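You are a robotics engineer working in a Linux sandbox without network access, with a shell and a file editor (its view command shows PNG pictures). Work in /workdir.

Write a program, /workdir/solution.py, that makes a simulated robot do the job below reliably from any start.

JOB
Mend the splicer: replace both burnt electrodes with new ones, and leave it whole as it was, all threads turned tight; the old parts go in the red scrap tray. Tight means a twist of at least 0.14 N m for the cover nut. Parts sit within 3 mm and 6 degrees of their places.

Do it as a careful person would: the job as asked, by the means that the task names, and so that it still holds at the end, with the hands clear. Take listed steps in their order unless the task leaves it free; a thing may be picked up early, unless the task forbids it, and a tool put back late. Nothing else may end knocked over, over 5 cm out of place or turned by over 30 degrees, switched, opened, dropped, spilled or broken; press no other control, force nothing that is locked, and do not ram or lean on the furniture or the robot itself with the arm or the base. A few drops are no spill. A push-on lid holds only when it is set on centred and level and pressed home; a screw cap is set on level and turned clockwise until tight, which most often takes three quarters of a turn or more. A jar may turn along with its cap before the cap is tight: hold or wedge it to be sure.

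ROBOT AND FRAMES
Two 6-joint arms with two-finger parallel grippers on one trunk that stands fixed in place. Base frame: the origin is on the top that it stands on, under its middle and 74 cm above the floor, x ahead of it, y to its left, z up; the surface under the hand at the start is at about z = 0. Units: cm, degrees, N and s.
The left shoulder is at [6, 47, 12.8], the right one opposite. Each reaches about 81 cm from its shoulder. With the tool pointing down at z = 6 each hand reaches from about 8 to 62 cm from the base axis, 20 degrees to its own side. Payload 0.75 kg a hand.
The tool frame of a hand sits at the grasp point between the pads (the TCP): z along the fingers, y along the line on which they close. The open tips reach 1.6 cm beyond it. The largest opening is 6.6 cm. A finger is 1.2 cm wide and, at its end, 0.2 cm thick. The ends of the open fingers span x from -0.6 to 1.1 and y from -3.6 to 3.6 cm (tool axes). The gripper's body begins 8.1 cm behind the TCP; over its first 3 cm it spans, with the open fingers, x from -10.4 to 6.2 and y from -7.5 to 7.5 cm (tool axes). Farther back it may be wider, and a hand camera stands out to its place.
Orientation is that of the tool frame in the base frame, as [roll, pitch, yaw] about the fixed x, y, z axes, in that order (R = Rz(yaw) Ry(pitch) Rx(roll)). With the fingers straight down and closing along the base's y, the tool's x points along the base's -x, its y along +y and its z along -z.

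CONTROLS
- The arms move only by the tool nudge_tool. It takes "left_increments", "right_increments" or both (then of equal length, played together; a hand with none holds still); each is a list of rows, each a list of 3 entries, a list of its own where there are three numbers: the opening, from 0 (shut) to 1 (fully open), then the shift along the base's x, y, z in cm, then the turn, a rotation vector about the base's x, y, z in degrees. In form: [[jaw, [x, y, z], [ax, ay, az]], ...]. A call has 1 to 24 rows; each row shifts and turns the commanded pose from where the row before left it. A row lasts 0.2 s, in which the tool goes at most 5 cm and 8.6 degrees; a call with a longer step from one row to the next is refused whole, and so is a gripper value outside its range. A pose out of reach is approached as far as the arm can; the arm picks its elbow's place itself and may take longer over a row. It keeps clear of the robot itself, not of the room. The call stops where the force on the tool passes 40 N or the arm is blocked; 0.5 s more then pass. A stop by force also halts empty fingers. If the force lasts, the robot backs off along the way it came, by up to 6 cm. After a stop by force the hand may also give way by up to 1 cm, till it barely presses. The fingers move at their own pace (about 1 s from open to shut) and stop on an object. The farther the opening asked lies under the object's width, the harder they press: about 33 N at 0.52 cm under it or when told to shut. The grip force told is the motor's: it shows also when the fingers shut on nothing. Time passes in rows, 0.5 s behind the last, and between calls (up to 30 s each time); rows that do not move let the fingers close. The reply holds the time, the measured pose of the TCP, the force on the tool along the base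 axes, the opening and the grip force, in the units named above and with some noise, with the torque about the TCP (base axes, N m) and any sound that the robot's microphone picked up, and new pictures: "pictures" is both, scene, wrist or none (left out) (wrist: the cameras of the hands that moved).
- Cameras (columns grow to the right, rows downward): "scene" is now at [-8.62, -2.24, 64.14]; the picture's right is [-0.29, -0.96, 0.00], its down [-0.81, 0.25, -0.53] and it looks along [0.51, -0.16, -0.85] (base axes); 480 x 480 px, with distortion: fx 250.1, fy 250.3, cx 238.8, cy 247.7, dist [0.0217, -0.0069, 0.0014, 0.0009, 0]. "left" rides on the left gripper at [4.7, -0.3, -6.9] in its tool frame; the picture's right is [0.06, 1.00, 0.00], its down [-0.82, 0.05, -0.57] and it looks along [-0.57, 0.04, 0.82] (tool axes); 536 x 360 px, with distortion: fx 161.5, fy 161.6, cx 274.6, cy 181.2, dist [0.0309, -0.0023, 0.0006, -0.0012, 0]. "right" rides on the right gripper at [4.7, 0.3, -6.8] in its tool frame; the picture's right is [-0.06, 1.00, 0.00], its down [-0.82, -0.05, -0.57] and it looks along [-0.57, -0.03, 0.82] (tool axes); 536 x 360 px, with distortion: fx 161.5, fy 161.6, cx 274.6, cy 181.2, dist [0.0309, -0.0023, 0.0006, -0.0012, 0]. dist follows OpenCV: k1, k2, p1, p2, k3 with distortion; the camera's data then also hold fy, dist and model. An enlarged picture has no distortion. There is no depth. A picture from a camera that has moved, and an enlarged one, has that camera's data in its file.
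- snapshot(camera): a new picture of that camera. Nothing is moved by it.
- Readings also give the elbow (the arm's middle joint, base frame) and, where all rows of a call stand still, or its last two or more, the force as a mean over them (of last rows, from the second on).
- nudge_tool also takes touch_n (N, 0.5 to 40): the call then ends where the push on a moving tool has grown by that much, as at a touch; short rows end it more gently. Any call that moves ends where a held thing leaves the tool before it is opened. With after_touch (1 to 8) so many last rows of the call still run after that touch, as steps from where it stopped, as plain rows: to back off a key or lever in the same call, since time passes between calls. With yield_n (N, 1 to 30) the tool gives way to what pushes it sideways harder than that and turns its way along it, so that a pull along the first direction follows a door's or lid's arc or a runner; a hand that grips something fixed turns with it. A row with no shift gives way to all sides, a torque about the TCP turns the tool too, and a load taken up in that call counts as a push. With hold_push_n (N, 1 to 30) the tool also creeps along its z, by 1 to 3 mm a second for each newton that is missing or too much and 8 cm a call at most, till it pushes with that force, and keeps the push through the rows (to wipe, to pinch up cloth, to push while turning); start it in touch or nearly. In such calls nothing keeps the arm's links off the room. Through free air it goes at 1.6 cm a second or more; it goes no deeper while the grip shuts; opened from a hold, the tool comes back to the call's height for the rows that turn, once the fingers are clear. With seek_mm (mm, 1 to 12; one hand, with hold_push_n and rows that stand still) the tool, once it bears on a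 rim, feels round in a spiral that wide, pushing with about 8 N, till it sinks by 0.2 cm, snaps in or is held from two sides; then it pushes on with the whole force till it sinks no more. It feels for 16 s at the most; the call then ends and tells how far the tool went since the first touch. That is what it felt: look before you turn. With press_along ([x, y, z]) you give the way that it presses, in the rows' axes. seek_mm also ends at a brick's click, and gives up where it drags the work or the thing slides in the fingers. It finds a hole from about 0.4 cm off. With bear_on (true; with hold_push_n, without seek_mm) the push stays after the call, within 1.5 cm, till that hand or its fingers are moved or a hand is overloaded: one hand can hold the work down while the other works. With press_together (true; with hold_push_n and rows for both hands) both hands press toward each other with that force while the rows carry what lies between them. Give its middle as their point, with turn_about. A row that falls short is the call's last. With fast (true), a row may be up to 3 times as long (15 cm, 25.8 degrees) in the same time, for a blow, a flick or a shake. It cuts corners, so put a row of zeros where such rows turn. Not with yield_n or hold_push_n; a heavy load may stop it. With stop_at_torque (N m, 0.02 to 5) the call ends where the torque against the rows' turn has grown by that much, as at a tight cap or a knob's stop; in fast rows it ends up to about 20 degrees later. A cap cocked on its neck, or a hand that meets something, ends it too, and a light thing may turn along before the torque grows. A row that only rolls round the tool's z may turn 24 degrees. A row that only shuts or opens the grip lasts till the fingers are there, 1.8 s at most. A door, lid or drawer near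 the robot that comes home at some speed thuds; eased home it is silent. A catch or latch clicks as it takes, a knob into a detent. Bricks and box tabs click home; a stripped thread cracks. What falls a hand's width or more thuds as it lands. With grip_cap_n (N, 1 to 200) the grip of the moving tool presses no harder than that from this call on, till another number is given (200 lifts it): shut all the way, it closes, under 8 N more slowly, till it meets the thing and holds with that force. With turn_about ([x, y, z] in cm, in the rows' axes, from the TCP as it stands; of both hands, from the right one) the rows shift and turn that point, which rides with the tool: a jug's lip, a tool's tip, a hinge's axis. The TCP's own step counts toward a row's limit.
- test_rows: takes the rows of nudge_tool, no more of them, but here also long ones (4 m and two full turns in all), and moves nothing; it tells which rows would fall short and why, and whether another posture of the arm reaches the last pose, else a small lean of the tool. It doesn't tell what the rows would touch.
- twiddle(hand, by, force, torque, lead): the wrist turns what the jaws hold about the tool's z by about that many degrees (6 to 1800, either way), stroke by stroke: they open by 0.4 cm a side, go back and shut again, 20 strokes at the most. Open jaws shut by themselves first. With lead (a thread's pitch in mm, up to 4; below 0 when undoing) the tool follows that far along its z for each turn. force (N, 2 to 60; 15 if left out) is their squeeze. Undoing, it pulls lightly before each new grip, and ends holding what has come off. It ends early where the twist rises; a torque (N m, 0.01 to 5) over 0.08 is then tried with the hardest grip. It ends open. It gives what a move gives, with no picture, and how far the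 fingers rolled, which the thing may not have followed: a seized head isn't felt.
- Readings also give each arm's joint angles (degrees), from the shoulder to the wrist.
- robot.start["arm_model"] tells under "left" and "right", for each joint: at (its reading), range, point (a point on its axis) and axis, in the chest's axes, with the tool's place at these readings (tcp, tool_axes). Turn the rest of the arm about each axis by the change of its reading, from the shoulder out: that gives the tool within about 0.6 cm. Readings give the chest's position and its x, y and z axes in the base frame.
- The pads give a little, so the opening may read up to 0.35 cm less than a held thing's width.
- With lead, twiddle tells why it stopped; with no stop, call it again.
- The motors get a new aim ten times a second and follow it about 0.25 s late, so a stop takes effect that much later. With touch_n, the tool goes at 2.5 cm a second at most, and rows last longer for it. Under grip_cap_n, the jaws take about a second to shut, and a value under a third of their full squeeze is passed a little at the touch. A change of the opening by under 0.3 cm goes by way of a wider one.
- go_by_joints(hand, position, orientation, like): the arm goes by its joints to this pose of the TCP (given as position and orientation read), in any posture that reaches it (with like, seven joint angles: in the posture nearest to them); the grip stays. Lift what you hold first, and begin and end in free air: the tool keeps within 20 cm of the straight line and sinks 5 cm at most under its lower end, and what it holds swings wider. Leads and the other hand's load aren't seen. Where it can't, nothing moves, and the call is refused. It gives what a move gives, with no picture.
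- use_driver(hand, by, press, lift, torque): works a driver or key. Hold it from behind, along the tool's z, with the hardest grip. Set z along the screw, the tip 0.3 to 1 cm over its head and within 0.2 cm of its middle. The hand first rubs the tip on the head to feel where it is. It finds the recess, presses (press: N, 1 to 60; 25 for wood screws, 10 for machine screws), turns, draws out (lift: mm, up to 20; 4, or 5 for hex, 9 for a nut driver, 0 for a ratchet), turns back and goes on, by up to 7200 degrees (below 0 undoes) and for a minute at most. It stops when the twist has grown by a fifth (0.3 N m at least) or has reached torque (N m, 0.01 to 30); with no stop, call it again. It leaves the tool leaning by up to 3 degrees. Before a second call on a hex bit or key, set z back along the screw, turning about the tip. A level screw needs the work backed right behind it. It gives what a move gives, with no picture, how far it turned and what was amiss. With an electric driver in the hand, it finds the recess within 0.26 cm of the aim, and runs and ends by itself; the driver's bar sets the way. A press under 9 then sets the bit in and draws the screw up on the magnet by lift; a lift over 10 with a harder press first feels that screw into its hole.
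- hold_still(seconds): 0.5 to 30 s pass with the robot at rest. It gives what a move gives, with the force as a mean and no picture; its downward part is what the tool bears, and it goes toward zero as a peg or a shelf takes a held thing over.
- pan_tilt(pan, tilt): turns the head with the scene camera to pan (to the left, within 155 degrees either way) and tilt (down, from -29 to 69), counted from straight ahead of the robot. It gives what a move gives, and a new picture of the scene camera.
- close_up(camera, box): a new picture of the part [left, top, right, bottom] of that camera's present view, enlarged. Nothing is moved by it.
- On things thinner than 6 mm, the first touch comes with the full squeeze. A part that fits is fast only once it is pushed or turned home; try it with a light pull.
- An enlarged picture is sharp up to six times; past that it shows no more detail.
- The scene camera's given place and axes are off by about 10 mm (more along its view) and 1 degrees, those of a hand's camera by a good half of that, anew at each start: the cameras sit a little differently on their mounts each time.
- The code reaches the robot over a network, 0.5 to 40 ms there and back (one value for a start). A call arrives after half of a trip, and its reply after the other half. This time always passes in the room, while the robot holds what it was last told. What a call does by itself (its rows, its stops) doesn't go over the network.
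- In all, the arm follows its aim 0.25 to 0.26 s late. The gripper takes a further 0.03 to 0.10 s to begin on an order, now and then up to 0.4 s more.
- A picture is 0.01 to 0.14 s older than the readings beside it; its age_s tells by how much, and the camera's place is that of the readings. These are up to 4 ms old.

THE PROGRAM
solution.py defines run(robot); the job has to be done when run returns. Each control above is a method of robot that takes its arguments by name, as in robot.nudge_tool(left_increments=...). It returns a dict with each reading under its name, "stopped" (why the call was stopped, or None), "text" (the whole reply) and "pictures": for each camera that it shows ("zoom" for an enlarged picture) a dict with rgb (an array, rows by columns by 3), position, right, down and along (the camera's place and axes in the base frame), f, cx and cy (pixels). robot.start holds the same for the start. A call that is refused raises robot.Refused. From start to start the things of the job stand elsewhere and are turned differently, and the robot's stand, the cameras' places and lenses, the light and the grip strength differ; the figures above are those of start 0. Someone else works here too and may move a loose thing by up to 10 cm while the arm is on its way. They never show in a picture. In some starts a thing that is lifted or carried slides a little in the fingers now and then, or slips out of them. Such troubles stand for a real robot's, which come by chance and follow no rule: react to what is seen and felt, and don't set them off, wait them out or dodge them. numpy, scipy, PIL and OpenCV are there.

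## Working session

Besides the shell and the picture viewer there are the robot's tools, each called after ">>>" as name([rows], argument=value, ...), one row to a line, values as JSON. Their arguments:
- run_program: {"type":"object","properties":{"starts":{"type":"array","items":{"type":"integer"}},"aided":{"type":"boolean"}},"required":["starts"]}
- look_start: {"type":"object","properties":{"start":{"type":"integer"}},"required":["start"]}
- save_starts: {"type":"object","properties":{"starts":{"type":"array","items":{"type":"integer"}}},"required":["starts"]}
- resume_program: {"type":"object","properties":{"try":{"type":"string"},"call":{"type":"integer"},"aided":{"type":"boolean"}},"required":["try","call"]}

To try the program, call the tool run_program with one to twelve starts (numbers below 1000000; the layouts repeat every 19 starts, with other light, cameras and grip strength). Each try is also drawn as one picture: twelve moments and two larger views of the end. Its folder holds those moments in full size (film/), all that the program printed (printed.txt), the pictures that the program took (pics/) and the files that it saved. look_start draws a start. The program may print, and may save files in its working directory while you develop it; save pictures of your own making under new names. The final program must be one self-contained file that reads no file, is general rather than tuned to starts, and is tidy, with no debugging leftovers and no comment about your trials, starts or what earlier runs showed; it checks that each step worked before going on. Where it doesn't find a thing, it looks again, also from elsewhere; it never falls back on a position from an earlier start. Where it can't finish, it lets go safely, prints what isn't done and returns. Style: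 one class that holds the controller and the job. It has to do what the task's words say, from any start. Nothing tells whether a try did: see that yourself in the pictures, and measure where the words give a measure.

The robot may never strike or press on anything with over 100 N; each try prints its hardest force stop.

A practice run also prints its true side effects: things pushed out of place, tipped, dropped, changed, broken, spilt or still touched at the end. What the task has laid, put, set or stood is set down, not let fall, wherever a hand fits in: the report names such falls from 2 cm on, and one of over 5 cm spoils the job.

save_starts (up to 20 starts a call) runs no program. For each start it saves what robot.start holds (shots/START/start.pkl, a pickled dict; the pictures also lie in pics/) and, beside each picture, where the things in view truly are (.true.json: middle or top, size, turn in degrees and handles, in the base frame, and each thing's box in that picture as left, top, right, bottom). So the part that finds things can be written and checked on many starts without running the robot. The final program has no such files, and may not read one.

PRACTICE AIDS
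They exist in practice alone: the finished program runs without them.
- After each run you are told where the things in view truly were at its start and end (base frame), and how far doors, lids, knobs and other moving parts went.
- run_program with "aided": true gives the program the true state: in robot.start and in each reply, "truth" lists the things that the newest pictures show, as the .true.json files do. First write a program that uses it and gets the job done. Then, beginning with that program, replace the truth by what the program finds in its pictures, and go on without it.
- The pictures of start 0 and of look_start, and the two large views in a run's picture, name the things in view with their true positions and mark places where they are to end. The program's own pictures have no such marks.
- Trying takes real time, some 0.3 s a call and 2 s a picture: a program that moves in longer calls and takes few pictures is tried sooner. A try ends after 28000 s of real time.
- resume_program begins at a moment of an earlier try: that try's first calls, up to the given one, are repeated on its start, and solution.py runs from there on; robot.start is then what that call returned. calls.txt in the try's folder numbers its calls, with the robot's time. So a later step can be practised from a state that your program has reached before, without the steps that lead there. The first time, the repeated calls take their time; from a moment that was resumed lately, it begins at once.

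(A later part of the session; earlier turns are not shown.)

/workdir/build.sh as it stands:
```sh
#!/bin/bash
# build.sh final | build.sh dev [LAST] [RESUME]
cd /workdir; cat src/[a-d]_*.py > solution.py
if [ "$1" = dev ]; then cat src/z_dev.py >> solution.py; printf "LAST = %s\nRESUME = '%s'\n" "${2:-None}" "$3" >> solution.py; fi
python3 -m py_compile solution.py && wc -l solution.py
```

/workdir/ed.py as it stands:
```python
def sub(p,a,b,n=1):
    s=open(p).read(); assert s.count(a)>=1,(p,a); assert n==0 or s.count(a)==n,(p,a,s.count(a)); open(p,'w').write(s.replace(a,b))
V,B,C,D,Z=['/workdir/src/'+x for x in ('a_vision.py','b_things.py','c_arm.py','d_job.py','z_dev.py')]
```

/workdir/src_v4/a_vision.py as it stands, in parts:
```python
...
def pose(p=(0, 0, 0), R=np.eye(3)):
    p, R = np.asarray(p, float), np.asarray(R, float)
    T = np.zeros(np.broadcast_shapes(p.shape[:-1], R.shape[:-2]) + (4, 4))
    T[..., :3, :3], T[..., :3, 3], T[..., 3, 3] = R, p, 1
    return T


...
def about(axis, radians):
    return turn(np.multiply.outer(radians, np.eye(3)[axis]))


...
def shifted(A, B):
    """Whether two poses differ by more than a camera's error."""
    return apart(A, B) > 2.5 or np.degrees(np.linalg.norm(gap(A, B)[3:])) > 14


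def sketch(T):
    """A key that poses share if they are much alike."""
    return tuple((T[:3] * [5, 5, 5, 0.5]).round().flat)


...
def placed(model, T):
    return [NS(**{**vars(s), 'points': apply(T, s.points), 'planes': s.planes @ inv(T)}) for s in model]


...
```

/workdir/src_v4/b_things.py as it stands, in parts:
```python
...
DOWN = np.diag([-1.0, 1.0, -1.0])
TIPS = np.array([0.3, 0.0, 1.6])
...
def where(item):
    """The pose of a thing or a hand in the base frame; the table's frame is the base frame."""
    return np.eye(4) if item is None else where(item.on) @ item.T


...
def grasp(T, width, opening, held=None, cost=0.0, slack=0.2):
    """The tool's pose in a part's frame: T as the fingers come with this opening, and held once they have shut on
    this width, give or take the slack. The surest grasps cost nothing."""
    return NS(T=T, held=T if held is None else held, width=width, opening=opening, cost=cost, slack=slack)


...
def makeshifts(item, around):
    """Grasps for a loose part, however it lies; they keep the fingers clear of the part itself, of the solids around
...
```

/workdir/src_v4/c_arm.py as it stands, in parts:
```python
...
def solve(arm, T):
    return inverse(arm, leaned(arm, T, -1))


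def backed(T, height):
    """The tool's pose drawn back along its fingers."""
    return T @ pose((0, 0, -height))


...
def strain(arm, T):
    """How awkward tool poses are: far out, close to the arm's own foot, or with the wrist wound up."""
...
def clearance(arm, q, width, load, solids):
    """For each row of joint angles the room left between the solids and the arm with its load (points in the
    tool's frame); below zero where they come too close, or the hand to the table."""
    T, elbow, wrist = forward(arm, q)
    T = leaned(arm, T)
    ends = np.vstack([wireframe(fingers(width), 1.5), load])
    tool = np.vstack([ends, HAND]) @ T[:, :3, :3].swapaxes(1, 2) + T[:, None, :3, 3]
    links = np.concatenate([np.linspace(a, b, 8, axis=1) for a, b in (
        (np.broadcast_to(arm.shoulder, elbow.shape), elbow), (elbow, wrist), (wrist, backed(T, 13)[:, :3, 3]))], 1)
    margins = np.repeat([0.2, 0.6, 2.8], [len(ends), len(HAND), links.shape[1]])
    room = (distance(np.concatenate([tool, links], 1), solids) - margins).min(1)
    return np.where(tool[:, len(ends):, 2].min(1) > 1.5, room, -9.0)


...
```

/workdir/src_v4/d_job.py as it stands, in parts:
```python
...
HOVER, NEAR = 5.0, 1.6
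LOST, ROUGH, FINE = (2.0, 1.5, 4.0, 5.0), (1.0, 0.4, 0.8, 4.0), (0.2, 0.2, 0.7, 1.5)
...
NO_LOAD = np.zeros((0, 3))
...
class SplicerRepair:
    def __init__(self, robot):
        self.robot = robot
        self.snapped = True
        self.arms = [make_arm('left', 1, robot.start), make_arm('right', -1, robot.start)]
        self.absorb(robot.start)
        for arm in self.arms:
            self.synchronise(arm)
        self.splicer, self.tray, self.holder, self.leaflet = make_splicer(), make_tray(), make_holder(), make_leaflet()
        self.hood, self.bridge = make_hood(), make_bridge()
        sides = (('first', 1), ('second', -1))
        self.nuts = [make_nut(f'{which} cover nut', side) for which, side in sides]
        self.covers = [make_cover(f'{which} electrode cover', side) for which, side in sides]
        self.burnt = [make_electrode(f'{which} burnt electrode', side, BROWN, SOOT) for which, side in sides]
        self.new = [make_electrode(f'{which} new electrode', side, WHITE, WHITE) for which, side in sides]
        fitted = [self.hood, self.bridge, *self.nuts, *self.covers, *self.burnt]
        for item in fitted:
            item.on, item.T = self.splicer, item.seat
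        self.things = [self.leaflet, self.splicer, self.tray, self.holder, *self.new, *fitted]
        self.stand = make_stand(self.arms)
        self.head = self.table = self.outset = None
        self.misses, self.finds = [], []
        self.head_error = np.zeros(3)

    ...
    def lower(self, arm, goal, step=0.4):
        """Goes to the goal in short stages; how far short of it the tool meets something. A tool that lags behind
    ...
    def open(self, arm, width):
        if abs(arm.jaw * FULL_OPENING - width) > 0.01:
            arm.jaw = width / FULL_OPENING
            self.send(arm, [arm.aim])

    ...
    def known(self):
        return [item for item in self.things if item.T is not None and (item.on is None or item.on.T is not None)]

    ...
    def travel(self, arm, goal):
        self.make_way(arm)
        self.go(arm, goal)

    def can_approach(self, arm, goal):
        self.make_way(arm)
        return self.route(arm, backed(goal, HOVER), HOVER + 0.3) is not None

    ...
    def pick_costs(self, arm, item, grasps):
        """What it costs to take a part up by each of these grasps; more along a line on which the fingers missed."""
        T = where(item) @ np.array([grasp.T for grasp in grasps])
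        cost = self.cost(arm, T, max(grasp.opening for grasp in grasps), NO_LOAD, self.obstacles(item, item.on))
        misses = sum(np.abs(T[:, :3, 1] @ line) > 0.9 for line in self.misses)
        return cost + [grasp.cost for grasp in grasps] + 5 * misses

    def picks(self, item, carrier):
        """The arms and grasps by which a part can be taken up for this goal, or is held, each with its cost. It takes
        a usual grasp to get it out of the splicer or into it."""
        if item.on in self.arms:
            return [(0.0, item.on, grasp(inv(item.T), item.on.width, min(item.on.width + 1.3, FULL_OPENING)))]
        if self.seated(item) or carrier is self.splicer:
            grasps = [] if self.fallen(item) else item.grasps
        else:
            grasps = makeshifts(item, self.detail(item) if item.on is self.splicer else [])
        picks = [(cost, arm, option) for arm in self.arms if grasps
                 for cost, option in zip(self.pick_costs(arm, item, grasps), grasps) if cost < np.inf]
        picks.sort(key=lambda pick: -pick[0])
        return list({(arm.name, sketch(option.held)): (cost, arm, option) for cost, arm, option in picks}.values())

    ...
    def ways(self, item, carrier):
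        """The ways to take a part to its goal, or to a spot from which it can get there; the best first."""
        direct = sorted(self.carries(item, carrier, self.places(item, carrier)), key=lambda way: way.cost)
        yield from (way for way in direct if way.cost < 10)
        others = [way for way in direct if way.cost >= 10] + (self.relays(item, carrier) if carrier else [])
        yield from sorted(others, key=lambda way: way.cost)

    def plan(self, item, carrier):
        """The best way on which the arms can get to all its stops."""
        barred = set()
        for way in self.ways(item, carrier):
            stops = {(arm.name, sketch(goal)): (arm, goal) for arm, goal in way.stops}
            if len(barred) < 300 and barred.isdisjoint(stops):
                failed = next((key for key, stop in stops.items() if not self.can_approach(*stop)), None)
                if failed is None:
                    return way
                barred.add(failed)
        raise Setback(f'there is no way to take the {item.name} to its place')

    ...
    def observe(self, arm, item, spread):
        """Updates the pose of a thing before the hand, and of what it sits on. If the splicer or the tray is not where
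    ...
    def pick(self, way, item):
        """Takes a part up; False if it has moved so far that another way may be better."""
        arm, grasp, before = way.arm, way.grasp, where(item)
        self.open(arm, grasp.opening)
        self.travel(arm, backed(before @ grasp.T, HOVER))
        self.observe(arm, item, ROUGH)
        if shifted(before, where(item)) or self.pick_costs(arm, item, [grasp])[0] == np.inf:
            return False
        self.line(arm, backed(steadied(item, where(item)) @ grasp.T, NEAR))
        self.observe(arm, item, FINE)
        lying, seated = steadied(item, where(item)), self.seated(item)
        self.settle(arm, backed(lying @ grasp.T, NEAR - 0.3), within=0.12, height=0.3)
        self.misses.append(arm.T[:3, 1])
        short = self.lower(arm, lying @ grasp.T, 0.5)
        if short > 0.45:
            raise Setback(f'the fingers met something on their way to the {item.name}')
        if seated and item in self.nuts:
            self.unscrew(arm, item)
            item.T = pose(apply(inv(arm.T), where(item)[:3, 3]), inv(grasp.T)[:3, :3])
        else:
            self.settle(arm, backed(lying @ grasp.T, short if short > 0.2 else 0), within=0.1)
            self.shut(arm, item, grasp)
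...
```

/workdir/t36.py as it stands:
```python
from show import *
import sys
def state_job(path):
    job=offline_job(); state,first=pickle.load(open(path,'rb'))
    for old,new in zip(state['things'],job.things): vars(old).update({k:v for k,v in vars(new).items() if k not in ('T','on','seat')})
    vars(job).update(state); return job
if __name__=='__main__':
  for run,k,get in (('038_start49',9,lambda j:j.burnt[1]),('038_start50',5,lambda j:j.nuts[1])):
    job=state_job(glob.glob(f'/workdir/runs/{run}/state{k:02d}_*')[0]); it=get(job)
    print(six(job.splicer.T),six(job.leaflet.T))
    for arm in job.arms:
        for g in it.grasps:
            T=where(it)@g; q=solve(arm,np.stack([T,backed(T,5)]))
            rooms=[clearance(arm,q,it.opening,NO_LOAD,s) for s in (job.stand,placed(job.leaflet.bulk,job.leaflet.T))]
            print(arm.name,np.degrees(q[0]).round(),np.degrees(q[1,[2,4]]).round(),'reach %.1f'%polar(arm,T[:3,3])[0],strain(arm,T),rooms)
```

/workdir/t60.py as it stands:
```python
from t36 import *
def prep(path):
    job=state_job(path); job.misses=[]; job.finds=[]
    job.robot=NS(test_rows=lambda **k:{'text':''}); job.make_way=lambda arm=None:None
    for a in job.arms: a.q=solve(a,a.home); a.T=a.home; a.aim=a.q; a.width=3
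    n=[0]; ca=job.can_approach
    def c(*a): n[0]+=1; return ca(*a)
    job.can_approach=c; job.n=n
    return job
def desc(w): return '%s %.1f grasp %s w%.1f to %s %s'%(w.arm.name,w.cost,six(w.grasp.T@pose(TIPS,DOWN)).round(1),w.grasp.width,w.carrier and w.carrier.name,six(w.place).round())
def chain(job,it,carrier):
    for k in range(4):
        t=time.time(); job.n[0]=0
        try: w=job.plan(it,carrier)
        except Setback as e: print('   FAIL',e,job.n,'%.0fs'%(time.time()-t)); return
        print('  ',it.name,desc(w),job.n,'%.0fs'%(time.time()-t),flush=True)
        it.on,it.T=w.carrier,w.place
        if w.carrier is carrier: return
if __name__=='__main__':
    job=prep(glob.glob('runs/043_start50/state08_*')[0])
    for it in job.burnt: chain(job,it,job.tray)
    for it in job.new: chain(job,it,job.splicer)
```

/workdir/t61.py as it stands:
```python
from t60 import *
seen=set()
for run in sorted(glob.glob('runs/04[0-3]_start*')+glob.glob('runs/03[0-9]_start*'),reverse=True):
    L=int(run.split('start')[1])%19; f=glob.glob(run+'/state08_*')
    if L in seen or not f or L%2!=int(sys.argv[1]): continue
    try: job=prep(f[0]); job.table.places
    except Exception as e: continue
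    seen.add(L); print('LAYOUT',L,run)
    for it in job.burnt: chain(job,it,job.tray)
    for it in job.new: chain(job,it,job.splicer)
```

```bash
cd /workdir && cat runs/045_start78/probe.txt; grep "test_rows" runs/044_start78/log.txt | cut -c1-230 | head -20
```

```text
86 0.6 0  24 12.50  11.75  10.75  11.00  11.75  12.50  13.50   row 16 (row 16: the arm would meet the ro
86 0.6 0  35 11.75  10.75  10.00  10.50  11.00  11.75  12.50   row 16 (row 16: the arm would meet the ro
86 0.6 0  45 11.00  10.25   9.50  10.00  10.50  11.25  12.00   row 16 (row 16: the arm would meet the ro
86 0.6 180 -24 13.00  12.00  17.00L 17.00L 17.00L 12.75  13.75   row 16 (row 16: the arm would meet the ro
86 0.6 180 -35 12.00  11.75L 17.00L 17.00L 17.00L 12.00  12.75   row 16 (row 16: the arm would meet the ro
86 0.6 180 -42 11.50  15.00L 17.00L 17.00L 17.00L 15.00L 12.50   row 16 (row 16: the arm would meet the ro
86 0.6 180 -50 12.00L 17.00L 17.00L 17.00L 17.00L 17.00L 12.25   row 16 (row 16: the arm would meet the ro
86 0.3 0  24 11.75  11.00  12.50   row 16 (row 16: the arm would meet the ro
86 0.3 0  35 10.75  10.25  11.75   row 16 (row 16: the arm would meet the ro
86 0.3 0  45 10.25   9.75  11.00   row 16 (row 16: the arm would meet the ro
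86 0.3 180 -24 12.00  17.00L 12.75   row 16 (row 16: the arm would meet the ro
86 0.3 180 -35 12.00L 17.00L 12.00L limit
86 0.3 180 -42 15.25L 17.00L 15.25L limit
86 0.3 180 -50 17.00L 17.00L 17.00L limit
110 0.6 0  24 12.25  11.25  12.50   row 16 (row 16: the arm would meet the ro
110 0.6 0  35 11.75  10.75  12.00   row 16 (row 16: the arm would meet the ro
110 0.6 0  45 11.25  10.25  11.25   row 16 (row 16: the arm would meet the ro
110 0.6 180 -24 12.50  17.00L 13.00   row 16 (row 16: the arm would meet the ro
110 0.6 180 -35 12.00  17.00L 12.25   row 16 (row 16: the arm would meet the ro
110 0.6 180 -42 15.00L 17.00L 15.00L limit
110 0.6 180 -50 17.00L 17.00L 17.00L limit
 512  682 1005   test_rows right hand would fall short: row 16 (row 16: the arm would meet the robot's body; short by 1.9 cm and 0.0 degrees; no clear posture reaches the last p
 561  735 1126   test_rows right hand would fall short: row 16 (row 16: the arm would meet the robot's body; short by 0.4 cm and 0.0 degrees; no clear posture reaches the last p
 564  735 1127   test_rows right hand would fall short: row 16 (row 16: the arm would meet the robot's body; short by 3.2 cm and 0.0 degrees; no clear posture reaches the last p
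 567  735 1128   test_rows right hand would fall short: row 16 (row 16: the arm would meet the robot's body; short by 0.7 cm and 0.0 degrees; no clear posture reaches the last p
 570  735 1129   test_rows right hand would fall short: row 16 (row 16: the arm would meet the robot's body; short by 1.3 cm and 0.0 degrees; no clear posture reaches the last p
 618  786 1232   test_rows right hand would fall short: row 16 (row 16: the arm would meet the robot's body; short by 0.4 cm and 0.0 degrees; no clear posture reaches the last p
 621  786 1233   test_rows right hand would fall short: row 16 (row 16: the arm would meet the robot's body; short by 3.2 cm and 0.0 degrees; no clear posture reaches the last p
 624  786 1233   test_rows right hand would fall short: row 16 (row 16: the arm would meet the robot's body; short by 0.6 cm and 0.0 degrees; no clear posture reaches the last p
 627  786 1234   test_rows right hand would fall short: row 16 (row 16: the arm would meet the robot's body; short by 1.2 cm and 0.0 degrees; no clear posture reaches the last p
 845 1064 1674   test_rows right hand would fall short: row 16 (row 16: the arm would meet the robot's body; short by 0.3 cm and 0.0 degrees; no clear posture reaches the last p
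 848 1064 1674   test_rows right hand would fall short: row 16 (row 16: the arm would meet the robot's body; short by 3.2 cm and 0.0 degrees; no clear posture reaches the last p
 851 1064 1675   test_rows right hand would fall short: row 16 (row 16: the arm would meet the robot's body; short by 0.8 cm and 0.0 degrees; no clear posture reaches the last p
```

```bash
cd /workdir && cat > p1.py <<'EOF'
from ed import *
sub(C, """    links = np.concatenate([np.linspace(a, b, 8, axis=1) for a, b in (
        (np.broadcast_to(arm.shoulder, elbow.shape), elbow), (elbow, wrist), (wrist, backed(T, 13)[:, :3, 3]))], 1)
""", """    shoulder, hinge = np.broadcast_to(arm.shoulder, elbow.shape), 3.8 * about(2, q[:, 0])[..., 1]
    links = np.concatenate([np.linspace(a, b, 8, axis=1) for a, b in (
        (shoulder, elbow), (elbow - hinge, elbow + hinge), (elbow, wrist), (wrist, backed(T, 13)[:, :3, 3]))], 1)
""")
sub(D, """        self.open(arm, grasp.opening)
        self.travel(arm, backed(before @ grasp.T, HOVER))
        self.observe(arm, item, ROUGH)
        if shifted(before, where(item)) or self.pick_costs(arm, item, [grasp])[0] == np.inf:
            return False
""", """        self.misses.append((before @ grasp.T)[:3, 1])
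        self.open(arm, grasp.opening)
        self.travel(arm, backed(before @ grasp.T, HOVER))
        self.observe(arm, item, ROUGH)
        if shifted(before, where(item)) or strain(arm, where(item) @ grasp.T) == np.inf:
            self.misses.pop()
            return False
""")
sub(D, """        self.misses.append(arm.T[:3, 1])
        short = self.lower(arm, lying""", """        short = self.lower(arm, lying""")
sub(D, """more along a line on which the fingers missed.\"\"\"""", """more along a line on which that has failed.\"\"\"""")
sub(D, """                 for cost, option in zip(self.pick_costs(arm, item, grasps), grasps) if cost < np.inf]
""", """                 for cost, option in zip(self.pick_costs(arm, item, grasps), grasps)
                 if cost < np.inf and (arm.name, sketch(where(item) @ option.T)) not in self.barred]
""")
sub(D, """        \"\"\"The best way on which the arms can get to all its stops.\"\"\"
        barred = set()
        for way in self.ways(item, carrier):
            stops = {(arm.name, sketch(goal)): (arm, goal) for arm, goal in way.stops}
            if len(barred) < 300 and barred.isdisjoint(stops):
                failed = next((key for key, stop in stops.items() if not self.can_approach(*stop)), None)
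                if failed is None:
                    return way
                barred.add(failed)
""", """        \"\"\"The best way on which the arms can get to all its stops. Each round brings other grasps in place of those
        that are barred.\"\"\"
        self.barred = set()
        for way in (way for _ in range(3) for way in self.ways(item, carrier)):
            stops = {(arm.name, sketch(goal)): (arm, goal) for arm, goal in way.stops}
            if len(self.barred) < 300 and self.barred.isdisjoint(stops):
                failed = next((key for key, stop in stops.items() if not self.can_approach(*stop)), None)
                if failed is None:
                    return way
                self.barred.add(failed)
""")
sub(D, "self.misses, self.finds = [], []\n        self.head_error", "self.misses, self.finds, self.barred = [], [], set()\n        self.head_error")
EOF
python3 p1.py && ./build.sh dev None && (time python3 t60.py) 2>&1 | tail -20; (python3 t61.py 0 > o0n.txt & python3 t61.py 1 > o1n.txt; wait); cat o0n.txt o1n.txt | cut -c1-170
```

```text
2000 solution.py
   first burnt electrode right 49.1 grasp [  0.    0.    0.8   0.  -25.    0. ] w1.6 to None [ 3. 14.  0.  0.  0. 90.] [13] 2s
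   first burnt electrode left 3.1 grasp [ 0.  -0.   0.3  0.   0.  90. ] w1.2 to scrap tray [ -2.  -1.   0.   0.   0. -60.] [2] 1s
   second burnt electrode right 52.1 grasp [  0.    0.    0.8  39.   -0.  175.7] w1.6 to None [  3.  14.   0.  -0.  -0. -90.] [13] 2s
   second burnt electrode left 4.5 grasp [  0.    0.    0.3  -0.   -0.  -90. ] w1.2 to scrap tray [  2.   1.   0.   0.   0. 120.] [2] 1s
   first new electrode left 64.4 grasp [ 0.  -0.   0.3 -0.   0.  90. ] w1.2 to None [ 3. 14.  0.  0.  0. 90.] [10] 4s
   first new electrode right 37.5 grasp [  0.    0.    0.8   0.  -25.    0. ] w1.6 to splicer [0. 3. 0. 0. 0. 0.] [8] 3s
   second new electrode left 57.8 grasp [ 0.  -0.   0.3 -0.   0.  90. ] w1.2 to None [  3.  14.   0.  -0.  -0. -90.] [9] 2s
   second new electrode right 40.3 grasp [  0.    0.    0.8  39.   -0.  175.7] w1.6 to splicer [  0.  -3.   0.   0.   0. 180.] [7] 2s

real	0m17.179s
user	0m30.407s
sys	0m0.967s
LAYOUT 10 runs/043_start67
   first burnt electrode left 0.2 grasp [  0.    0.    0.8   0.    0.  180. ] w1.6 to scrap tray [  3.  -1.   0.   0.   0. 180.] [2] 2s
   second burnt electrode left 1.8 grasp [0.  0.  0.8 0.  0.  0. ] w1.6 to scrap tray [ -2.   1.   0.   0.   0. -30.] [2] 2s
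   first new electrode left 3.2 grasp [0.  0.  0.8 0.  0.  0. ] w1.6 to splicer [0. 3. 0. 0. 0. 0.] [2] 0s
   second new electrode left 3.4 grasp [  0.    0.    0.8   0.    0.  180. ] w1.6 to splicer [  0.  -3.   0.   0.   0. 180.] [2] 0s
LAYOUT 6 runs/043_start63
   first burnt electrode right 5.4 grasp [  0.    0.    0.8   0.    0.  180. ] w1.6 to scrap tray [ 3.  1.  0.  0.  0. 30.] [2] 2s
   second burnt electrode right 14.9 grasp [  0.    0.    0.8   0.  -25.    0. ] w1.6 to scrap tray [   3.   -1.    0.   -0.   -0. -150.] [3] 4s
   first new electrode right 0.9 grasp [  0.    0.    0.8   0.    0.  180. ] w1.6 to splicer [0. 3. 0. 0. 0. 0.] [2] 0s
   FAIL there is no way to take the second new electrode to its place [27] 15s
LAYOUT 2 runs/043_start59
   first burnt electrode right 1.1 grasp [  0.    0.    0.8   0.    0.  180. ] w1.6 to scrap tray [ -2.   0.   0.   0.   0. -30.] [2] 1s
   second burnt electrode right 1.0 grasp [0.  0.  0.8 0.  0.  0. ] w1.6 to scrap tray [  3.  -1.   0.   0.   0. 150.] [2] 1s
   first new electrode right 33.0 grasp [   0.     0.     0.9   36.4   21.  -115.6] w1.2 to None [ 33. -31.   0.   0.   0. 180.] [13] 4s
   first new electrode right 2.8 grasp [0.  0.  0.8 0.  0.  0. ] w1.6 to splicer [0. 3. 0. 0. 0. 0.] [2] 0s
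   second new electrode right 1.2 grasp [0.  0.  0.8 0.  0.  0. ] w1.6 to splicer [  0.  -3.   0.   0.   0. 180.] [2] 0s
LAYOUT 0 runs/043_start57
   first burnt electrode right 5.9 grasp [  0.    0.    0.8   0.    0.  180. ] w1.6 to scrap tray [ -3.   1.   0.   0.   0. -30.] [2] 2s
   second burnt electrode right 4.4 grasp [0.  0.  0.8 0.  0.  0. ] w1.6 to scrap tray [  3.  -1.   0.   0.   0. 150.] [2] 2s
   first new electrode right 10.8 grasp [  0.    0.    0.8   0.    0.  180. ] w1.6 to splicer [0. 3. 0. 0. 0. 0.] [12] 12s
   second new electrode right 14.1 grasp [  0.    0.    0.8   0.  -25.    0. ] w1.6 to splicer [  0.  -3.   0.   0.   0. 180.] [12] 7s
LAYOUT 12 runs/043_start50
   first burnt electrode right 49.1 grasp [  0.    0.    0.8   0.  -25.    0. ] w1.6 to None [ 3. 14.  0.  0.  0. 90.] [13] 7s
   first burnt electrode left 3.1 grasp [ 0.  -0.   0.3  0.   0.  90. ] w1.2 to scrap tray [ -2.  -1.   0.   0.   0. -60.] [2] 5s
   second burnt electrode right 52.1 grasp [  0.    0.    0.8  39.   -0.  175.7] w1.6 to None [  3.  14.   0.  -0.  -0. -90.] [13] 5s
   second burnt electrode left 4.5 grasp [  0.    0.    0.3  -0.   -0.  -90. ] w1.2 to scrap tray [  2.   1.   0.   0.   0. 120.] [2] 6s
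   first new electrode left 64.4 grasp [ 0.  -0.   0.3 -0.   0.  90. ] w1.2 to None [ 3. 14.  0.  0.  0. 90.] [10] 13s
   first new electrode right 37.5 grasp [  0.    0.    0.8   0.  -25.    0. ] w1.6 to splicer [0. 3. 0. 0. 0. 0.] [8] 13s
   second new electrode left 57.8 grasp [ 0.  -0.   0.3 -0.   0.  90. ] w1.2 to None [  3.  14.   0.  -0.  -0. -90.] [9] 4s
   second new electrode right 40.3 grasp [  0.    0.    0.8  39.   -0.  175.7] w1.6 to splicer [  0.  -3.   0.   0.   0. 180.] [7] 6s
LAYOUT 18 runs/042_start56
   first burnt electrode right 0.4 grasp [  0.    0.    0.8   0.    0.  180. ] w1.6 to scrap tray [  0.   0.   0.   0.   0. -30.] [2] 2s
   second burnt electrode right 2.5 grasp [0.  0.  0.8 0.  0.  0. ] w1.6 to scrap tray [  3.  -1.   0.   0.   0. 150.] [2] 2s
   first new electrode right 12.7 grasp [  0.    0.    0.8   0.    0.  180. ] w1.6 to splicer [0. 3. 0. 0. 0. 0.] [12] 17s
   second new electrode right 27.5 grasp [ -0.    0.    0.6  18.7  18.7 -88.6] w1.2 to None [ 57. -43.   0.   0.   0.   0.] [13] 8s
   second new electrode right 5.1 grasp [0.  0.  0.8 0.  0.  0. ] w1.6 to splicer [  0.  -3.   0.   0.   0. 180.] [2] 0s
LAYOUT 16 runs/042_start54
   first burnt electrode right 16.1 grasp [0.  0.  0.8 0.  0.  0. ] w1.6 to None [27.  2.  0.  0.  0. 90.] [15] 8s
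   first burnt electrode left 8.1 grasp [  0.   -0.    0.6   0.    0.  -75. ] w1.2 to scrap tray [ -2.   1.   0.  -0.  -0. -90.] [2] 1s
   second burnt electrode right 16.6 grasp [  0.    0.    0.8   0.    0.  180. ] w1.6 to None [ 27.   2.   0.  -0.  -0. -90.] [15] 1s
   second burnt electrode left 9.9 grasp [  0.   -0.    0.6   0.    0.  150. ] w1.6 to scrap tray [3. 0. 0. 0. 0. 0.] [2] 1s
   first new electrode right 17.7 grasp [  0.    0.    0.8   0.    0.  180. ] w1.6 to splicer [0. 3. 0. 0. 0. 0.] [12] 3s
   second new electrode right 18.9 grasp [  -0.     0.     0.6   11.     8.5 -104.6] w1.2 to None [-18. -40.   0.  -0.  -0. -90.] [8] 2s
   second new electrode right 0.1 grasp [  0.    0.    0.8   0.    0.  180. ] w1.6 to splicer [  0.  -3.   0.   0.   0. 180.] [2] 0s
LAYOUT 8 runs/042_start46
   first burnt electrode right 8.4 grasp [  0.    0.    0.8   0.    0.  180. ] w1.6 to scrap tray [  3.   1.   0.   0.   0. -30.] [2] 0s
   second burnt electrode right 5.7 grasp [0.  0.  0.8 0.  0.  0. ] w1.6 to scrap tray [ -3.   0.   0.   0.   0. 180.] [2] 0s
   first new electrode right 24.2 grasp [   0.     0.     0.9   21.9   16.8 -103.3] w1.2 to None [ 18. -13.   0.   0.   0.  90.] [12] 2s
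   first new electrode right 9.6 grasp [  0.    0.    0.8   0.    0.  180. ] w1.6 to splicer [0. 3. 0. 0. 0. 0.] [2] 0s
   second new electrode right 16.1 grasp [  0.    0.    0.8   0.  -25.    0. ] w1.6 to splicer [  0.  -3.   0.   0.   0. 180.] [10] 4s
LAYOUT 4 runs/042_start42
   first burnt electrode right 9.6 grasp [0.  0.  0.8 0.  0.  0. ] w1.6 to scrap tray [-3.  1.  0.  0.  0. 30.] [2] 1s
   second burnt electrode right 6.4 grasp [0.  0.  0.8 0.  0.  0. ] w1.6 to scrap tray [3. 0. 0. 0. 0. 0.] [2] 1s
   first new electrode right 10.0 grasp [0.  0.  0.8 0.  0.  0. ] w1.6 to splicer [0. 3. 0. 0. 0. 0.] [2] 0s
   second new electrode right 9.8 grasp [  0.    0.    0.8   0.    0.  180. ] w1.6 to splicer [  0.  -3.   0.   0.   0. 180.] [2] 0s
LAYOUT 14 runs/041_start52
   first burnt electrode right 1.0 grasp [  0.    0.    0.8   0.    0.  180. ] w1.6 to scrap tray [  2.   0.   0.   0.   0. -30.] [2] 0s
   second burnt electrode right 2.3 grasp [0.  0.  0.8 0.  0.  0. ] w1.6 to scrap tray [ -3.   1.   0.   0.   0. 120.] [2] 0s
   first new electrode right 6.3 grasp [  0.    0.    0.8   0.    0.  180. ] w1.6 to splicer [0. 3. 0. 0. 0. 0.] [2] 0s
   second new electrode right 8.0 grasp [0.  0.  0.8 0.  0.  0. ] w1.6 to splicer [  0.  -3.   0.   0.   0. 180.] [2] 0s
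LAYOUT 7 runs/043_start64
   first burnt electrode right 0.2 grasp [  0.    0.    0.8   0.    0.  180. ] w1.6 to scrap tray [  2.   1.   0.   0.   0. -60.] [2] 1s
   second burnt electrode right 1.4 grasp [0.  0.  0.8 0.  0.  0. ] w1.6 to scrap tray [  -3.   -1.    0.   -0.   -0. -150.] [2] 1s
   first new electrode right 11.2 grasp [  0.    0.    0.8 -39.    0.  175.7] w1.6 to splicer [0. 3. 0. 0. 0. 0.] [10] 6s
   second new electrode right 7.1 grasp [0.  0.  0.8 0.  0.  0. ] w1.6 to splicer [  0.  -3.   0.   0.   0. 180.] [2] 0s
LAYOUT 5 runs/043_start62
   first burnt electrode right 8.2 grasp [0.  0.  0.8 0.  0.  0. ] w1.6 to scrap tray [ 0. -1.  0.  0.  0. 60.] [2] 3s
   second burnt electrode right 3.8 grasp [  0.    0.    0.8   0.    0.  180. ] w1.6 to scrap tray [   3.    1.    0.   -0.   -0. -120.] [2] 3s
   first new electrode right 12.9 grasp [  0.    0.    0.8   0.    0.  180. ] w1.6 to splicer [0. 3. 0. 0. 0. 0.] [14] 13s
   second new electrode right 11.7 grasp [  0.    0.    0.8 -39.    0.  175.7] w1.6 to splicer [  0.  -3.   0.   0.   0. 180.] [17] 12s
LAYOUT 3 runs/043_start60
   first burnt electrode left 7.5 grasp [  0.    0.    0.8   0.    0.  180. ] w1.6 to scrap tray [  3.  -1.   0.   0.   0. 180.] [2] 2s
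   second burnt electrode left 10.1 grasp [  0.    0.    0.8   0.    0.  180. ] w1.6 to scrap tray [ -3.  -1.   0.   0.   0. 180.] [16] 10s
   first new electrode left 7.7 grasp [  0.    0.    0.8   0.    0.  180. ] w1.6 to splicer [0. 3. 0. 0. 0. 0.] [2] 0s
   second new electrode left 14.4 grasp [  0.    0.    0.8   0.  -25.    0. ] w1.6 to splicer [  0.  -3.   0.   0.   0. 180.] [13] 11s
LAYOUT 1 runs/043_start58
   first burnt electrode right 0.4 grasp [  0.    0.    0.8   0.    0.  180. ] w1.6 to scrap tray [  3.   1.   0.  -0.  -0. -90.] [2] 2s
   second burnt electrode right 4.7 grasp [0.  0.  0.8 0.  0.  0. ] w1.6 to scrap tray [-2.  0.  0.  0.  0. 60.] [2] 1s
   FAIL there is no way to take the first new electrode to its place [30] 12s
   second new electrode right 15.1 grasp [ -0.    0.    0.6  18.8  18.8 -88.6] w1.2 to None [ 42. -49.   0.   0.   0.   0.] [11] 12s
   second new electrode right 0.3 grasp [0.  0.  0.8 0.  0.  0. ] w1.6 to splicer [  0.  -3.   0.   0.   0. 180.] [2] 0s
LAYOUT 13 runs/043_start51
   first burnt electrode right 15.7 grasp [ 0.   0.   0.8  0.  25.   0. ] w1.6 to scrap tray [ -3.   0.   0.   0.   0. -30.] [16] 12s
   second burnt electrode right 8.3 grasp [0.  0.  0.8 0.  0.  0. ] w1.6 to scrap tray [  3.  -1.   0.   0.   0. 150.] [2] 2s
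   first new electrode left 15.2 grasp [0.  0.  0.8 0.  0.  0. ] w1.6 to splicer [0. 3. 0. 0. 0. 0.] [10] 14s
   second new electrode right 8.2 grasp [0.  0.  0.8 0.  0.  0. ] w1.6 to splicer [  0.  -3.   0.   0.   0. 180.] [2] 0s
LAYOUT 9 runs/043_start47
   first burnt electrode right 1.5 grasp [  0.    0.    0.8   0.    0.  180. ] w1.6 to scrap tray [   3.   -1.    0.   -0.   -0. -120.] [2] 2s
   second burnt electrode right 2.5 grasp [0.  0.  0.8 0.  0.  0. ] w1.6 to scrap tray [ -3.  -1.   0.   0.   0. 150.] [2] 2s
   first new electrode right 5.8 grasp [0.  0.  0.8 0.  0.  0. ] w1.6 to splicer [0. 3. 0. 0. 0. 0.] [2] 0s
   second new electrode right 3.1 grasp [  0.    0.    0.8   0.    0.  180. ] w1.6 to splicer [  0.  -3.   0.   0.   0. 180.] [2] 0s
LAYOUT 17 runs/042_start55
   first burnt electrode left 5.0 grasp [  0.    0.    0.8   0.    0.  180. ] w1.6 to scrap tray [ 3.  0.  0.  0.  0. 30.] [2] 3s
   second burnt electrode left 5.0 grasp [0.  0.  0.8 0.  0.  0. ] w1.6 to scrap tray [-3. -1.  0.  0.  0. 90.] [2] 1s
   first new electrode left 6.6 grasp [  0.    0.    0.8   0.    0.  180. ] w1.6 to splicer [0. 3. 0. 0. 0. 0.] [2] 0s
   second new electrode left 4.5 grasp [0.  0.  0.8 0.  0.  0. ] w1.6 to splicer [  0.  -3.   0.   0.   0. 180.] [2] 0s
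LAYOUT 15 runs/042_start53
   first burnt electrode left 7.4 grasp [0.  0.  0.8 0.  0.  0. ] w1.6 to scrap tray [3. 0. 0. 0. 0. 0.] [2] 2s
   second burnt electrode left 4.4 grasp [0.  0.  0.8 0.  0.  0. ] w1.6 to scrap tray [-2.  1.  0.  0.  0.  0.] [2] 2s
   first new electrode left 7.7 grasp [  0.    0.    0.8   0.    0.  180. ] w1.6 to splicer [0. 3. 0. 0. 0. 0.] [2] 0s
   second new electrode left 3.8 grasp [0.  0.  0.8 0.  0.  0. ] w1.6 to splicer [  0.  -3.   0.   0.   0. 180.] [2] 0s
LAYOUT 11 runs/042_start49
   first burnt electrode right 0.7 grasp [  0.    0.    0.8   0.    0.  180. ] w1.6 to scrap tray [  3.  -1.   0.  -0.  -0. -90.] [2] 1s
   second burnt electrode right 5.0 grasp [0.  0.  0.8 0.  0.  0. ] w1.6 to scrap tray [  3.   1.   0.  -0.  -0. -90.] [2] 2s
   first new electrode right 3.9 grasp [  0.    0.    0.8   0.    0.  180. ] w1.6 to splicer [0. 3. 0. 0. 0. 0.] [2] 0s
   second new electrode right 19.7 grasp [ -0.    0.    0.6 -31.4   8.3 147.1] w1.6 to None [ 39. -52.   0.   0.   0.  90.] [21] 14s
   second new electrode right 0.6 grasp [0.  0.  0.8 0.  0.  0. ] w1.6 to splicer [  0.  -3.   0.   0.   0. 180.] [2] 0s
```

```bash
cd /workdir && diff <(cat o0.txt o1.txt | sed 's/\[[0-9]*\] [0-9]*s$//') <(cat o0n.txt o1n.txt | sed 's/\[[0-9]*\] [0-9]*s$//') | cut -c1-160 | head -60; ls -la o0.txt; grep -n "plan .*new el" runs/044_start77/log.txt runs/043_start63/log.txt runs/043_start58/log.txt | cut -c1-200
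```

```text
8c8
<    second burnt electrode right 14.7 grasp [  0.    0.    0.8   0.  -25.    0. ] w1.6 to scrap tray [   3.   -1.    0.   -0.   -0. -150.] 
---
>    second burnt electrode right 14.9 grasp [  0.    0.    0.8   0.  -25.    0. ] w1.6 to scrap tray [   3.   -1.    0.   -0.   -0. -150.] 
21c21
<    second new electrode right 13.9 grasp [  0.    0.    0.8   0.  -25.    0. ] w1.6 to splicer [  0.  -3.   0.   0.   0. 180.] 
---
>    second new electrode right 14.1 grasp [  0.    0.    0.8   0.  -25.    0. ] w1.6 to splicer [  0.  -3.   0.   0.   0. 180.] 
23c23
<    first burnt electrode right 48.9 grasp [  0.    0.    0.8   0.  -25.    0. ] w1.6 to None [ 3. 14.  0.  0.  0. 90.] 
---
>    first burnt electrode right 49.1 grasp [  0.    0.    0.8   0.  -25.    0. ] w1.6 to None [ 3. 14.  0.  0.  0. 90.] 
25c25
<    second burnt electrode right 51.9 grasp [  0.    0.    0.8  39.   -0.  175.7] w1.6 to None [  3.  14.   0.  -0.  -0. -90.] 
---
>    second burnt electrode right 52.1 grasp [  0.    0.    0.8  39.   -0.  175.7] w1.6 to None [  3.  14.   0.  -0.  -0. -90.] 
27,30c27,30
<    first new electrode left 64.3 grasp [ 0.  -0.   0.3 -0.   0.  90. ] w1.2 to None [ 3. 14.  0.  0.  0. 90.] 
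<    first new electrode right 37.4 grasp [  0.    0.    0.8   0.  -25.    0. ] w1.6 to splicer [0. 3. 0. 0. 0. 0.] 
<    second new electrode left 57.6 grasp [ 0.  -0.   0.3 -0.   0.  90. ] w1.2 to None [  3.  14.   0.  -0.  -0. -90.] 
<    second new electrode right 40.1 grasp [  0.    0.    0.8  39.   -0.  175.7] w1.6 to splicer [  0.  -3.   0.   0.   0. 180.] 
---
>    first new electrode left 64.4 grasp [ 0.  -0.   0.3 -0.   0.  90. ] w1.2 to None [ 3. 14.  0.  0.  0. 90.] 
>    first new electrode right 37.5 grasp [  0.    0.    0.8   0.  -25.    0. ] w1.6 to splicer [0. 3. 0. 0. 0. 0.] 
>    second new electrode left 57.8 grasp [ 0.  -0.   0.3 -0.   0.  90. ] w1.2 to None [  3.  14.   0.  -0.  -0. -90.] 
>    second new electrode right 40.3 grasp [  0.    0.    0.8  39.   -0.  175.7] w1.6 to splicer [  0.  -3.   0.   0.   0. 180.] 
50c50
<    second new electrode right 16.0 grasp [  0.    0.    0.8   0.  -25.    0. ] w1.6 to splicer [  0.  -3.   0.   0.   0. 180.] 
---
>    second new electrode right 16.1 grasp [  0.    0.    0.8   0.  -25.    0. ] w1.6 to splicer [  0.  -3.   0.   0.   0. 180.] 
64c64
<    first new electrode right 11.1 grasp [  0.    0.    0.8 -39.    0.  175.7] w1.6 to splicer [0. 3. 0. 0. 0. 0.] 
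---
>    first new electrode right 11.2 grasp [  0.    0.    0.8 -39.    0.  175.7] w1.6 to splicer [0. 3. 0. 0. 0. 0.] 
70c70
<    second new electrode right 11.5 grasp [  0.    0.    0.8 -39.    0.  175.7] w1.6 to splicer [  0.  -3.   0.   0.   0. 180.] 
---
>    second new electrode right 11.7 grasp [  0.    0.    0.8 -39.    0.  175.7] w1.6 to splicer [  0.  -3.   0.   0.   0. 180.] 
75c75
<    second new electrode left 14.3 grasp [  0.    0.    0.8   0.  -25.    0. ] w1.6 to splicer [  0.  -3.   0.   0.   0. 180.] 
---
>    second new electrode left 14.4 grasp [  0.    0.    0.8   0.  -25.    0. ] w1.6 to splicer [  0.  -3.   0.   0.   0. 180.] 
83c83
<    first burnt electrode right 15.6 grasp [ 0.   0.   0.8  0.  25.   0. ] w1.6 to scrap tray [ -3.   0.   0.   0.   0. -30.] 
---
>    first burnt electrode right 15.7 grasp [ 0.   0.   0.8  0.  25.   0. ] w1.6 to scrap tray [ -3.   0.   0.   0.   0. -30.] 
106c106,107
<    second new electrode right 17.0 grasp [  0.    0.    0.8   0.  -40.    0. ] w1.6 to splicer [  0.  -3.   0.   0.   0. 180.] 
---
>    second new electrode right 19.7 grasp [ -0.    0.    0.6 -31.4   8.3 147.1] w1.6 to None [ 39. -52.   0.   0.   0.  90.] 
>    second new electrode right 0.6 grasp [0.  0.  0.8 0.  0.  0. ] w1.6 to splicer [  0.  -3.   0.   0.   0. 180.] 
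-rw-r--r-- 1 agent agent 6587 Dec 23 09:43 o0.txt
runs/044_start77/log.txt:459: 479  666  989   - plan first new electrode splicer = way(right cost 7.4 grasp [  0.    0.    0.8 -39.    0.  175.7] to splicer [0. 3. 0. 0. 0. 0.]) 
runs/044_start77/log.txt:467: 487  684 1005   - plan first new electrode splicer = way(right cost 8.2 grasp [  0.    0.    0.8   0.  -25.    0. ] to splicer [0. 3. 0. 0. 0. 0.]) 
runs/044_start77/log.txt:507: 535  738 1084   - plan second new electrode splicer = way(right cost 16.0 grasp [  0.   -0.    0.6  18.8  18.8 -88.6] to None [ 48. -49.   0.   0.   0.   0.]) 
runs/044_start77/log.txt:531: 570  791 1151   - plan second new electrode splicer = way(right cost 0.6 grasp [0.  0.  0.8 0.  0.  0. ] to splicer [  0.  -3.   0.   0.   0. 180.]) 
runs/043_start63/log.txt:1117:1602 2038 4930   - plan first new electrode splicer = way(right cost 0.9 grasp [  0.    0.    0.8   0.    0.  180. ] to splicer [0. 3. 0. 0. 0. 0.]) 
runs/043_start63/log.txt:1155:1639 2091 5014   SETBACK in plan second new electrode splicer : there is no way to take the second new electrode to its place
runs/043_start63/log.txt:1183:1670 2094 5121   - plan second new electrode splicer = way(right cost 29.1 grasp [  -0.    -0.     0.9  -59.3   -7.8 -154.9] to None [ 48. -46.   0.  -0.  -0. -90.]) 
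runs/043_start63/log.txt:1223:1720 2157 5254   SETBACK in plan second new electrode splicer : there is no way to take the second new electrode to its place
runs/043_start63/log.txt:1251:1748 2188 5328   SETBACK in plan second new electrode splicer : there is no way to take the second new electrode to its place
runs/043_start63/log.txt:1279:1776 2212 5400   SETBACK in plan second new electrode splicer : there is no way to take the second new electrode to its place
runs/043_start63/log.txt:1307:1804 2235 5494   SETBACK in plan second new electrode splicer : there is no way to take the second new electrode to its place
runs/043_start63/log.txt:1335:1832 2266 5585   SETBACK in plan second new electrode splicer : there is no way to take the second new electrode to its place
runs/043_start63/log.txt:1363:1860 2297 5675   SETBACK in plan second new electrode splicer : there is no way to take the second new electrode to its place
runs/043_start58/log.txt:1172:1705 2294 5314   SETBACK in plan first new electrode splicer : there is no way to take the first new electrode to its place
runs/043_start58/log.txt:1200:1741 2296 5464   SETBACK in plan first new electrode splicer : there is no way to take the first new electrode to its place
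runs/043_start58/log.txt:1228:1778 2354 5625   SETBACK in plan first new electrode splicer : there is no way to take the first new electrode to its place
runs/043_start58/log.txt:1256:1813 2417 5765   SETBACK in plan first new electrode splicer : there is no way to take the first new electrode to its place
runs/043_start58/log.txt:1284:1850 2472 5915   SETBACK in plan first new electrode splicer : there is no way to take the first new electrode to its place
runs/043_start58/log.txt:1312:1888 2536 6045   SETBACK in plan first new electrode splicer : there is no way to take the first new electrode to its place
runs/043_start58/log.txt:1340:1924 2601 6169   SETBACK in plan first new electrode splicer : there is no way to take the first new electrode to its place
runs/043_start58/log.txt:1368:1960 2666 6287   SETBACK in plan first new electrode splicer : there is no way to take the first new electrode to its place
runs/043_start58/log.txt:1374:1964 2724 6294   - plan second new electrode splicer = way(right cost 15.1 grasp [ -0.    0.    0.6  18.8  18.8 -88.6] to None [ 42. -49.   0.   0.   0.   0.]) 
runs/043_start58/log.txt:1396:1996 2773 6330   - plan second new electrode splicer = way(right cost 0.3 grasp [0.  0.  0.8 0.  0.  0. ] to splicer [  0.  -3.   0.   0.   0. 180.]) 
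```

```bash
cd /workdir && cat > t69.py <<'EOF'
from t60 import *
for run,k in (('043_start58',0),('044_start77',0),('043_start63',1)):
    job=prep(glob.glob('runs/%s/state08_*'%run)[0]); L,R=job.arms; it=job.new[k]; job.barred=set()
    print(run,'err',job.head_error,{t.name:six(where(t)).round(1).tolist() for t in job.known() if t.on is not job.splicer})
    G=makeshifts(it,[]); W=where(it)@np.array([g.T for g in G])
    for A in job.arms:
        st=strain(A,W); c=job.pick_costs(A,it,G); print(A.name,len(G),np.isfinite(st).sum(),np.isfinite(c).sum(),c.min())
    A=R; st=strain(A,W)
    for j in np.argsort(st+[g.cost for g in G])[:0]: pass
    best=[]
    for j in np.flatnonzero(np.isfinite(st)):
        r={o.name:min(clearance(A,solve(A,backed(W[j:j+1],h)),G[j].opening,NO_LOAD,placed(o.bulk,where(o)))[0] for h in (0,5)) for o in job.known() if o is not it and o.on is not job.splicer and o is not it.on}
        r['stand']=min(clearance(A,solve(A,backed(W[j:j+1],h)),G[j].opening,NO_LOAD,job.stand)[0] for h in (0,5))
        n=min(r,key=r.get); best.append((r[n],n,j))
    for v,n,j in sorted(best)[::-1][:6]: print('   %.2f'%v,n,six(G[j].T@pose(TIPS,DOWN)).round(1),G[j].opening)
EOF
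python3 t69.py 2>&1 | cut -c1-700
```

```text
043_start58 err [-0.54  0.46  0.  ] {'leaflet': [46.0, -5.5, 0.0, -0.0, -0.0, -94.5], 'splicer': [19.9, -8.2, 10.1, -0.1, -0.2, -98.9], 'scrap tray': [19.0, -27.8, 0.1, 0.1, 0.1, -76.1], 'electrode holder': [6.2, -29.0, 0.1, -0.4, 0.2, -90.4], 'first new electrode': [7.5, -19.9, 0.0, -0.1, -0.0, 81.2], 'second new electrode': [3.1, -10.8, 0.1, -0.0, -0.1, -40.4], 'wind hood': [10.9, -26.2, 0.1, -0.2, -0.2, 85.2], 'first cover nut': [-4.2, -18.4, -0.0, 0.0, 0.0, -87.6], 'second cover nut': [32.9, -33.7, -0.0, 0.1, 0.1, 5.1], 'first electrode cover': [45.5, -40.6, 0.0, -0.0, 0.6, 178.8], 'second electrode cover': [33.2, -46.0, -0.1, 0.1, -0.3, -90.5]}
left 606 53 0 inf
right 606 585 0 inf
   -0.13 wind hood [ -0.    0.    0.9   3.1 -11.8  29.9] 4.1
   -0.13 wind hood [  0.   -0.    0.6   3.1 -11.8  29.9] 4.1
   -0.13 wind hood [  0.   -0.    0.3   3.1 -11.8  29.9] 4.1
   -0.18 wind hood [ -0.    0.    0.9   3.1 -11.8  29.9] 3.4000000000000004
   -0.27 splicer [-0.   0.   0.9 -0.  -0.  15. ] 3.6
   -0.27 splicer [-0.   0.   0.9 -0.  -0.  15. ] 2.9000000000000004
044_start77 err [-0.89  0.46  0.  ] {'leaflet': [46.0, -5.0, 0.0, -0.0, -0.0, -93.0], 'splicer': [20.2, -8.5, 9.9, 0.0, -0.0, -97.5], 'scrap tray': [19.3, -27.7, 0.0, 0.0, 0.0, -75.2], 'electrode holder': [6.6, -29.2, 0.0, 0.0, 0.0, -89.4], 'first new electrode': [7.7, -20.0, 0.1, 0.0, -0.1, 81.9], 'second new electrode': [3.2, -10.9, 0.1, 0.0, 0.1, -39.1], 'wind hood': [33.2, -43.0, -0.2, -0.2, -0.0, 179.9], 'mirror bridge': [48.2, -39.9, 0.0, 0.4, -0.5, -90.0], 'first cover nut': [-0.1, -18.9, -0.4, 0.1, 0.1, -90.0], 'second cover nut': [33.4, -30.9, -0.7, -0.3, 0.0, -179.7], 'first electrode cover': [30.1, -58.1, -0.0, 0.2, -0.1, -89.5], 'second electrode cover': [39.2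, -58.1, -0.0, -0.0,
left 606 43 0 inf
right 606 583 223 6.790753968250613
   2.63 splicer [  0.   -0.    0.9 -18.8 -18.8 -88.6] 2.0
   2.63 splicer [  0.   -0.    0.6 -18.8 -18.8 -88.6] 2.0
   2.63 splicer [  0.    0.    0.3 -18.8 -18.8 -88.6] 2.0
   2.62 splicer [  0.   -0.    0.9 -18.8  18.8  88.6] 2.7
   2.62 splicer [  0.   -0.    0.9 -18.8  18.8  88.6] 2.0
   2.62 splicer [  0.   -0.    0.6 -18.8  18.8  88.6] 2.7
043_start63 err [ 1.06 -1.13 -0.  ] {'leaflet': [43.5, 0.5, 0.0, -0.0, -0.0, -90.0], 'splicer': [15.8, -4.3, 9.7, 0.0, 0.5, -101.5], 'scrap tray': [18.3, -26.0, -0.3, -0.3, 0.4, -90.7], 'electrode holder': [4.7, -22.3, -0.5, 0.5, 0.8, -90.6], 'first new electrode': [-4.4, -27.9, 0.0, -0.1, -0.1, 38.2], 'second new electrode': [9.3, -20.6, -0.0, -0.1, 0.1, 157.5], 'wind hood': [14.7, -21.3, 0.4, -0.1, 0.1, 165.2], 'mirror bridge': [31.7, -30.5, -0.3, 0.5, 0.3, 1.1], 'first cover nut': [36.9, -33.1, 0.0, 0.4, -0.2, -179.7], 'second cover nut': [33.8, -41.6, 0.0, 0.3, -0.3, -178.1], 'first electrode cover': [43.4, -36.2, -0.3, 0.6, 0.3, -88.5], 'second electrode cover': [39.0, -49.0, 0.2, -0.6,
left 606 58 0 inf
right 606 544 0 inf
   -0.63 wind hood [  -0.     0.     0.9  -64.4   -0.  -168.1] 2.4000000000000004
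   -0.64 wind hood [-0.   0.   0.6 -3.2 23.8 14.8] 3.6
   -0.65 wind hood [  -0.     0.     0.6  -59.3   -7.8 -154.9] 2.9000000000000004
   -0.65 wind hood [  -0.     0.     0.9  -59.3   -7.8 -154.9] 2.9000000000000004
   -0.67 wind hood [-0.   0.   0.9 -0.  34.9  0. ] 2.4000000000000004
   -0.68 wind hood [  -0.     0.     0.9  -64.4   -0.  -168.1] 3.1
```

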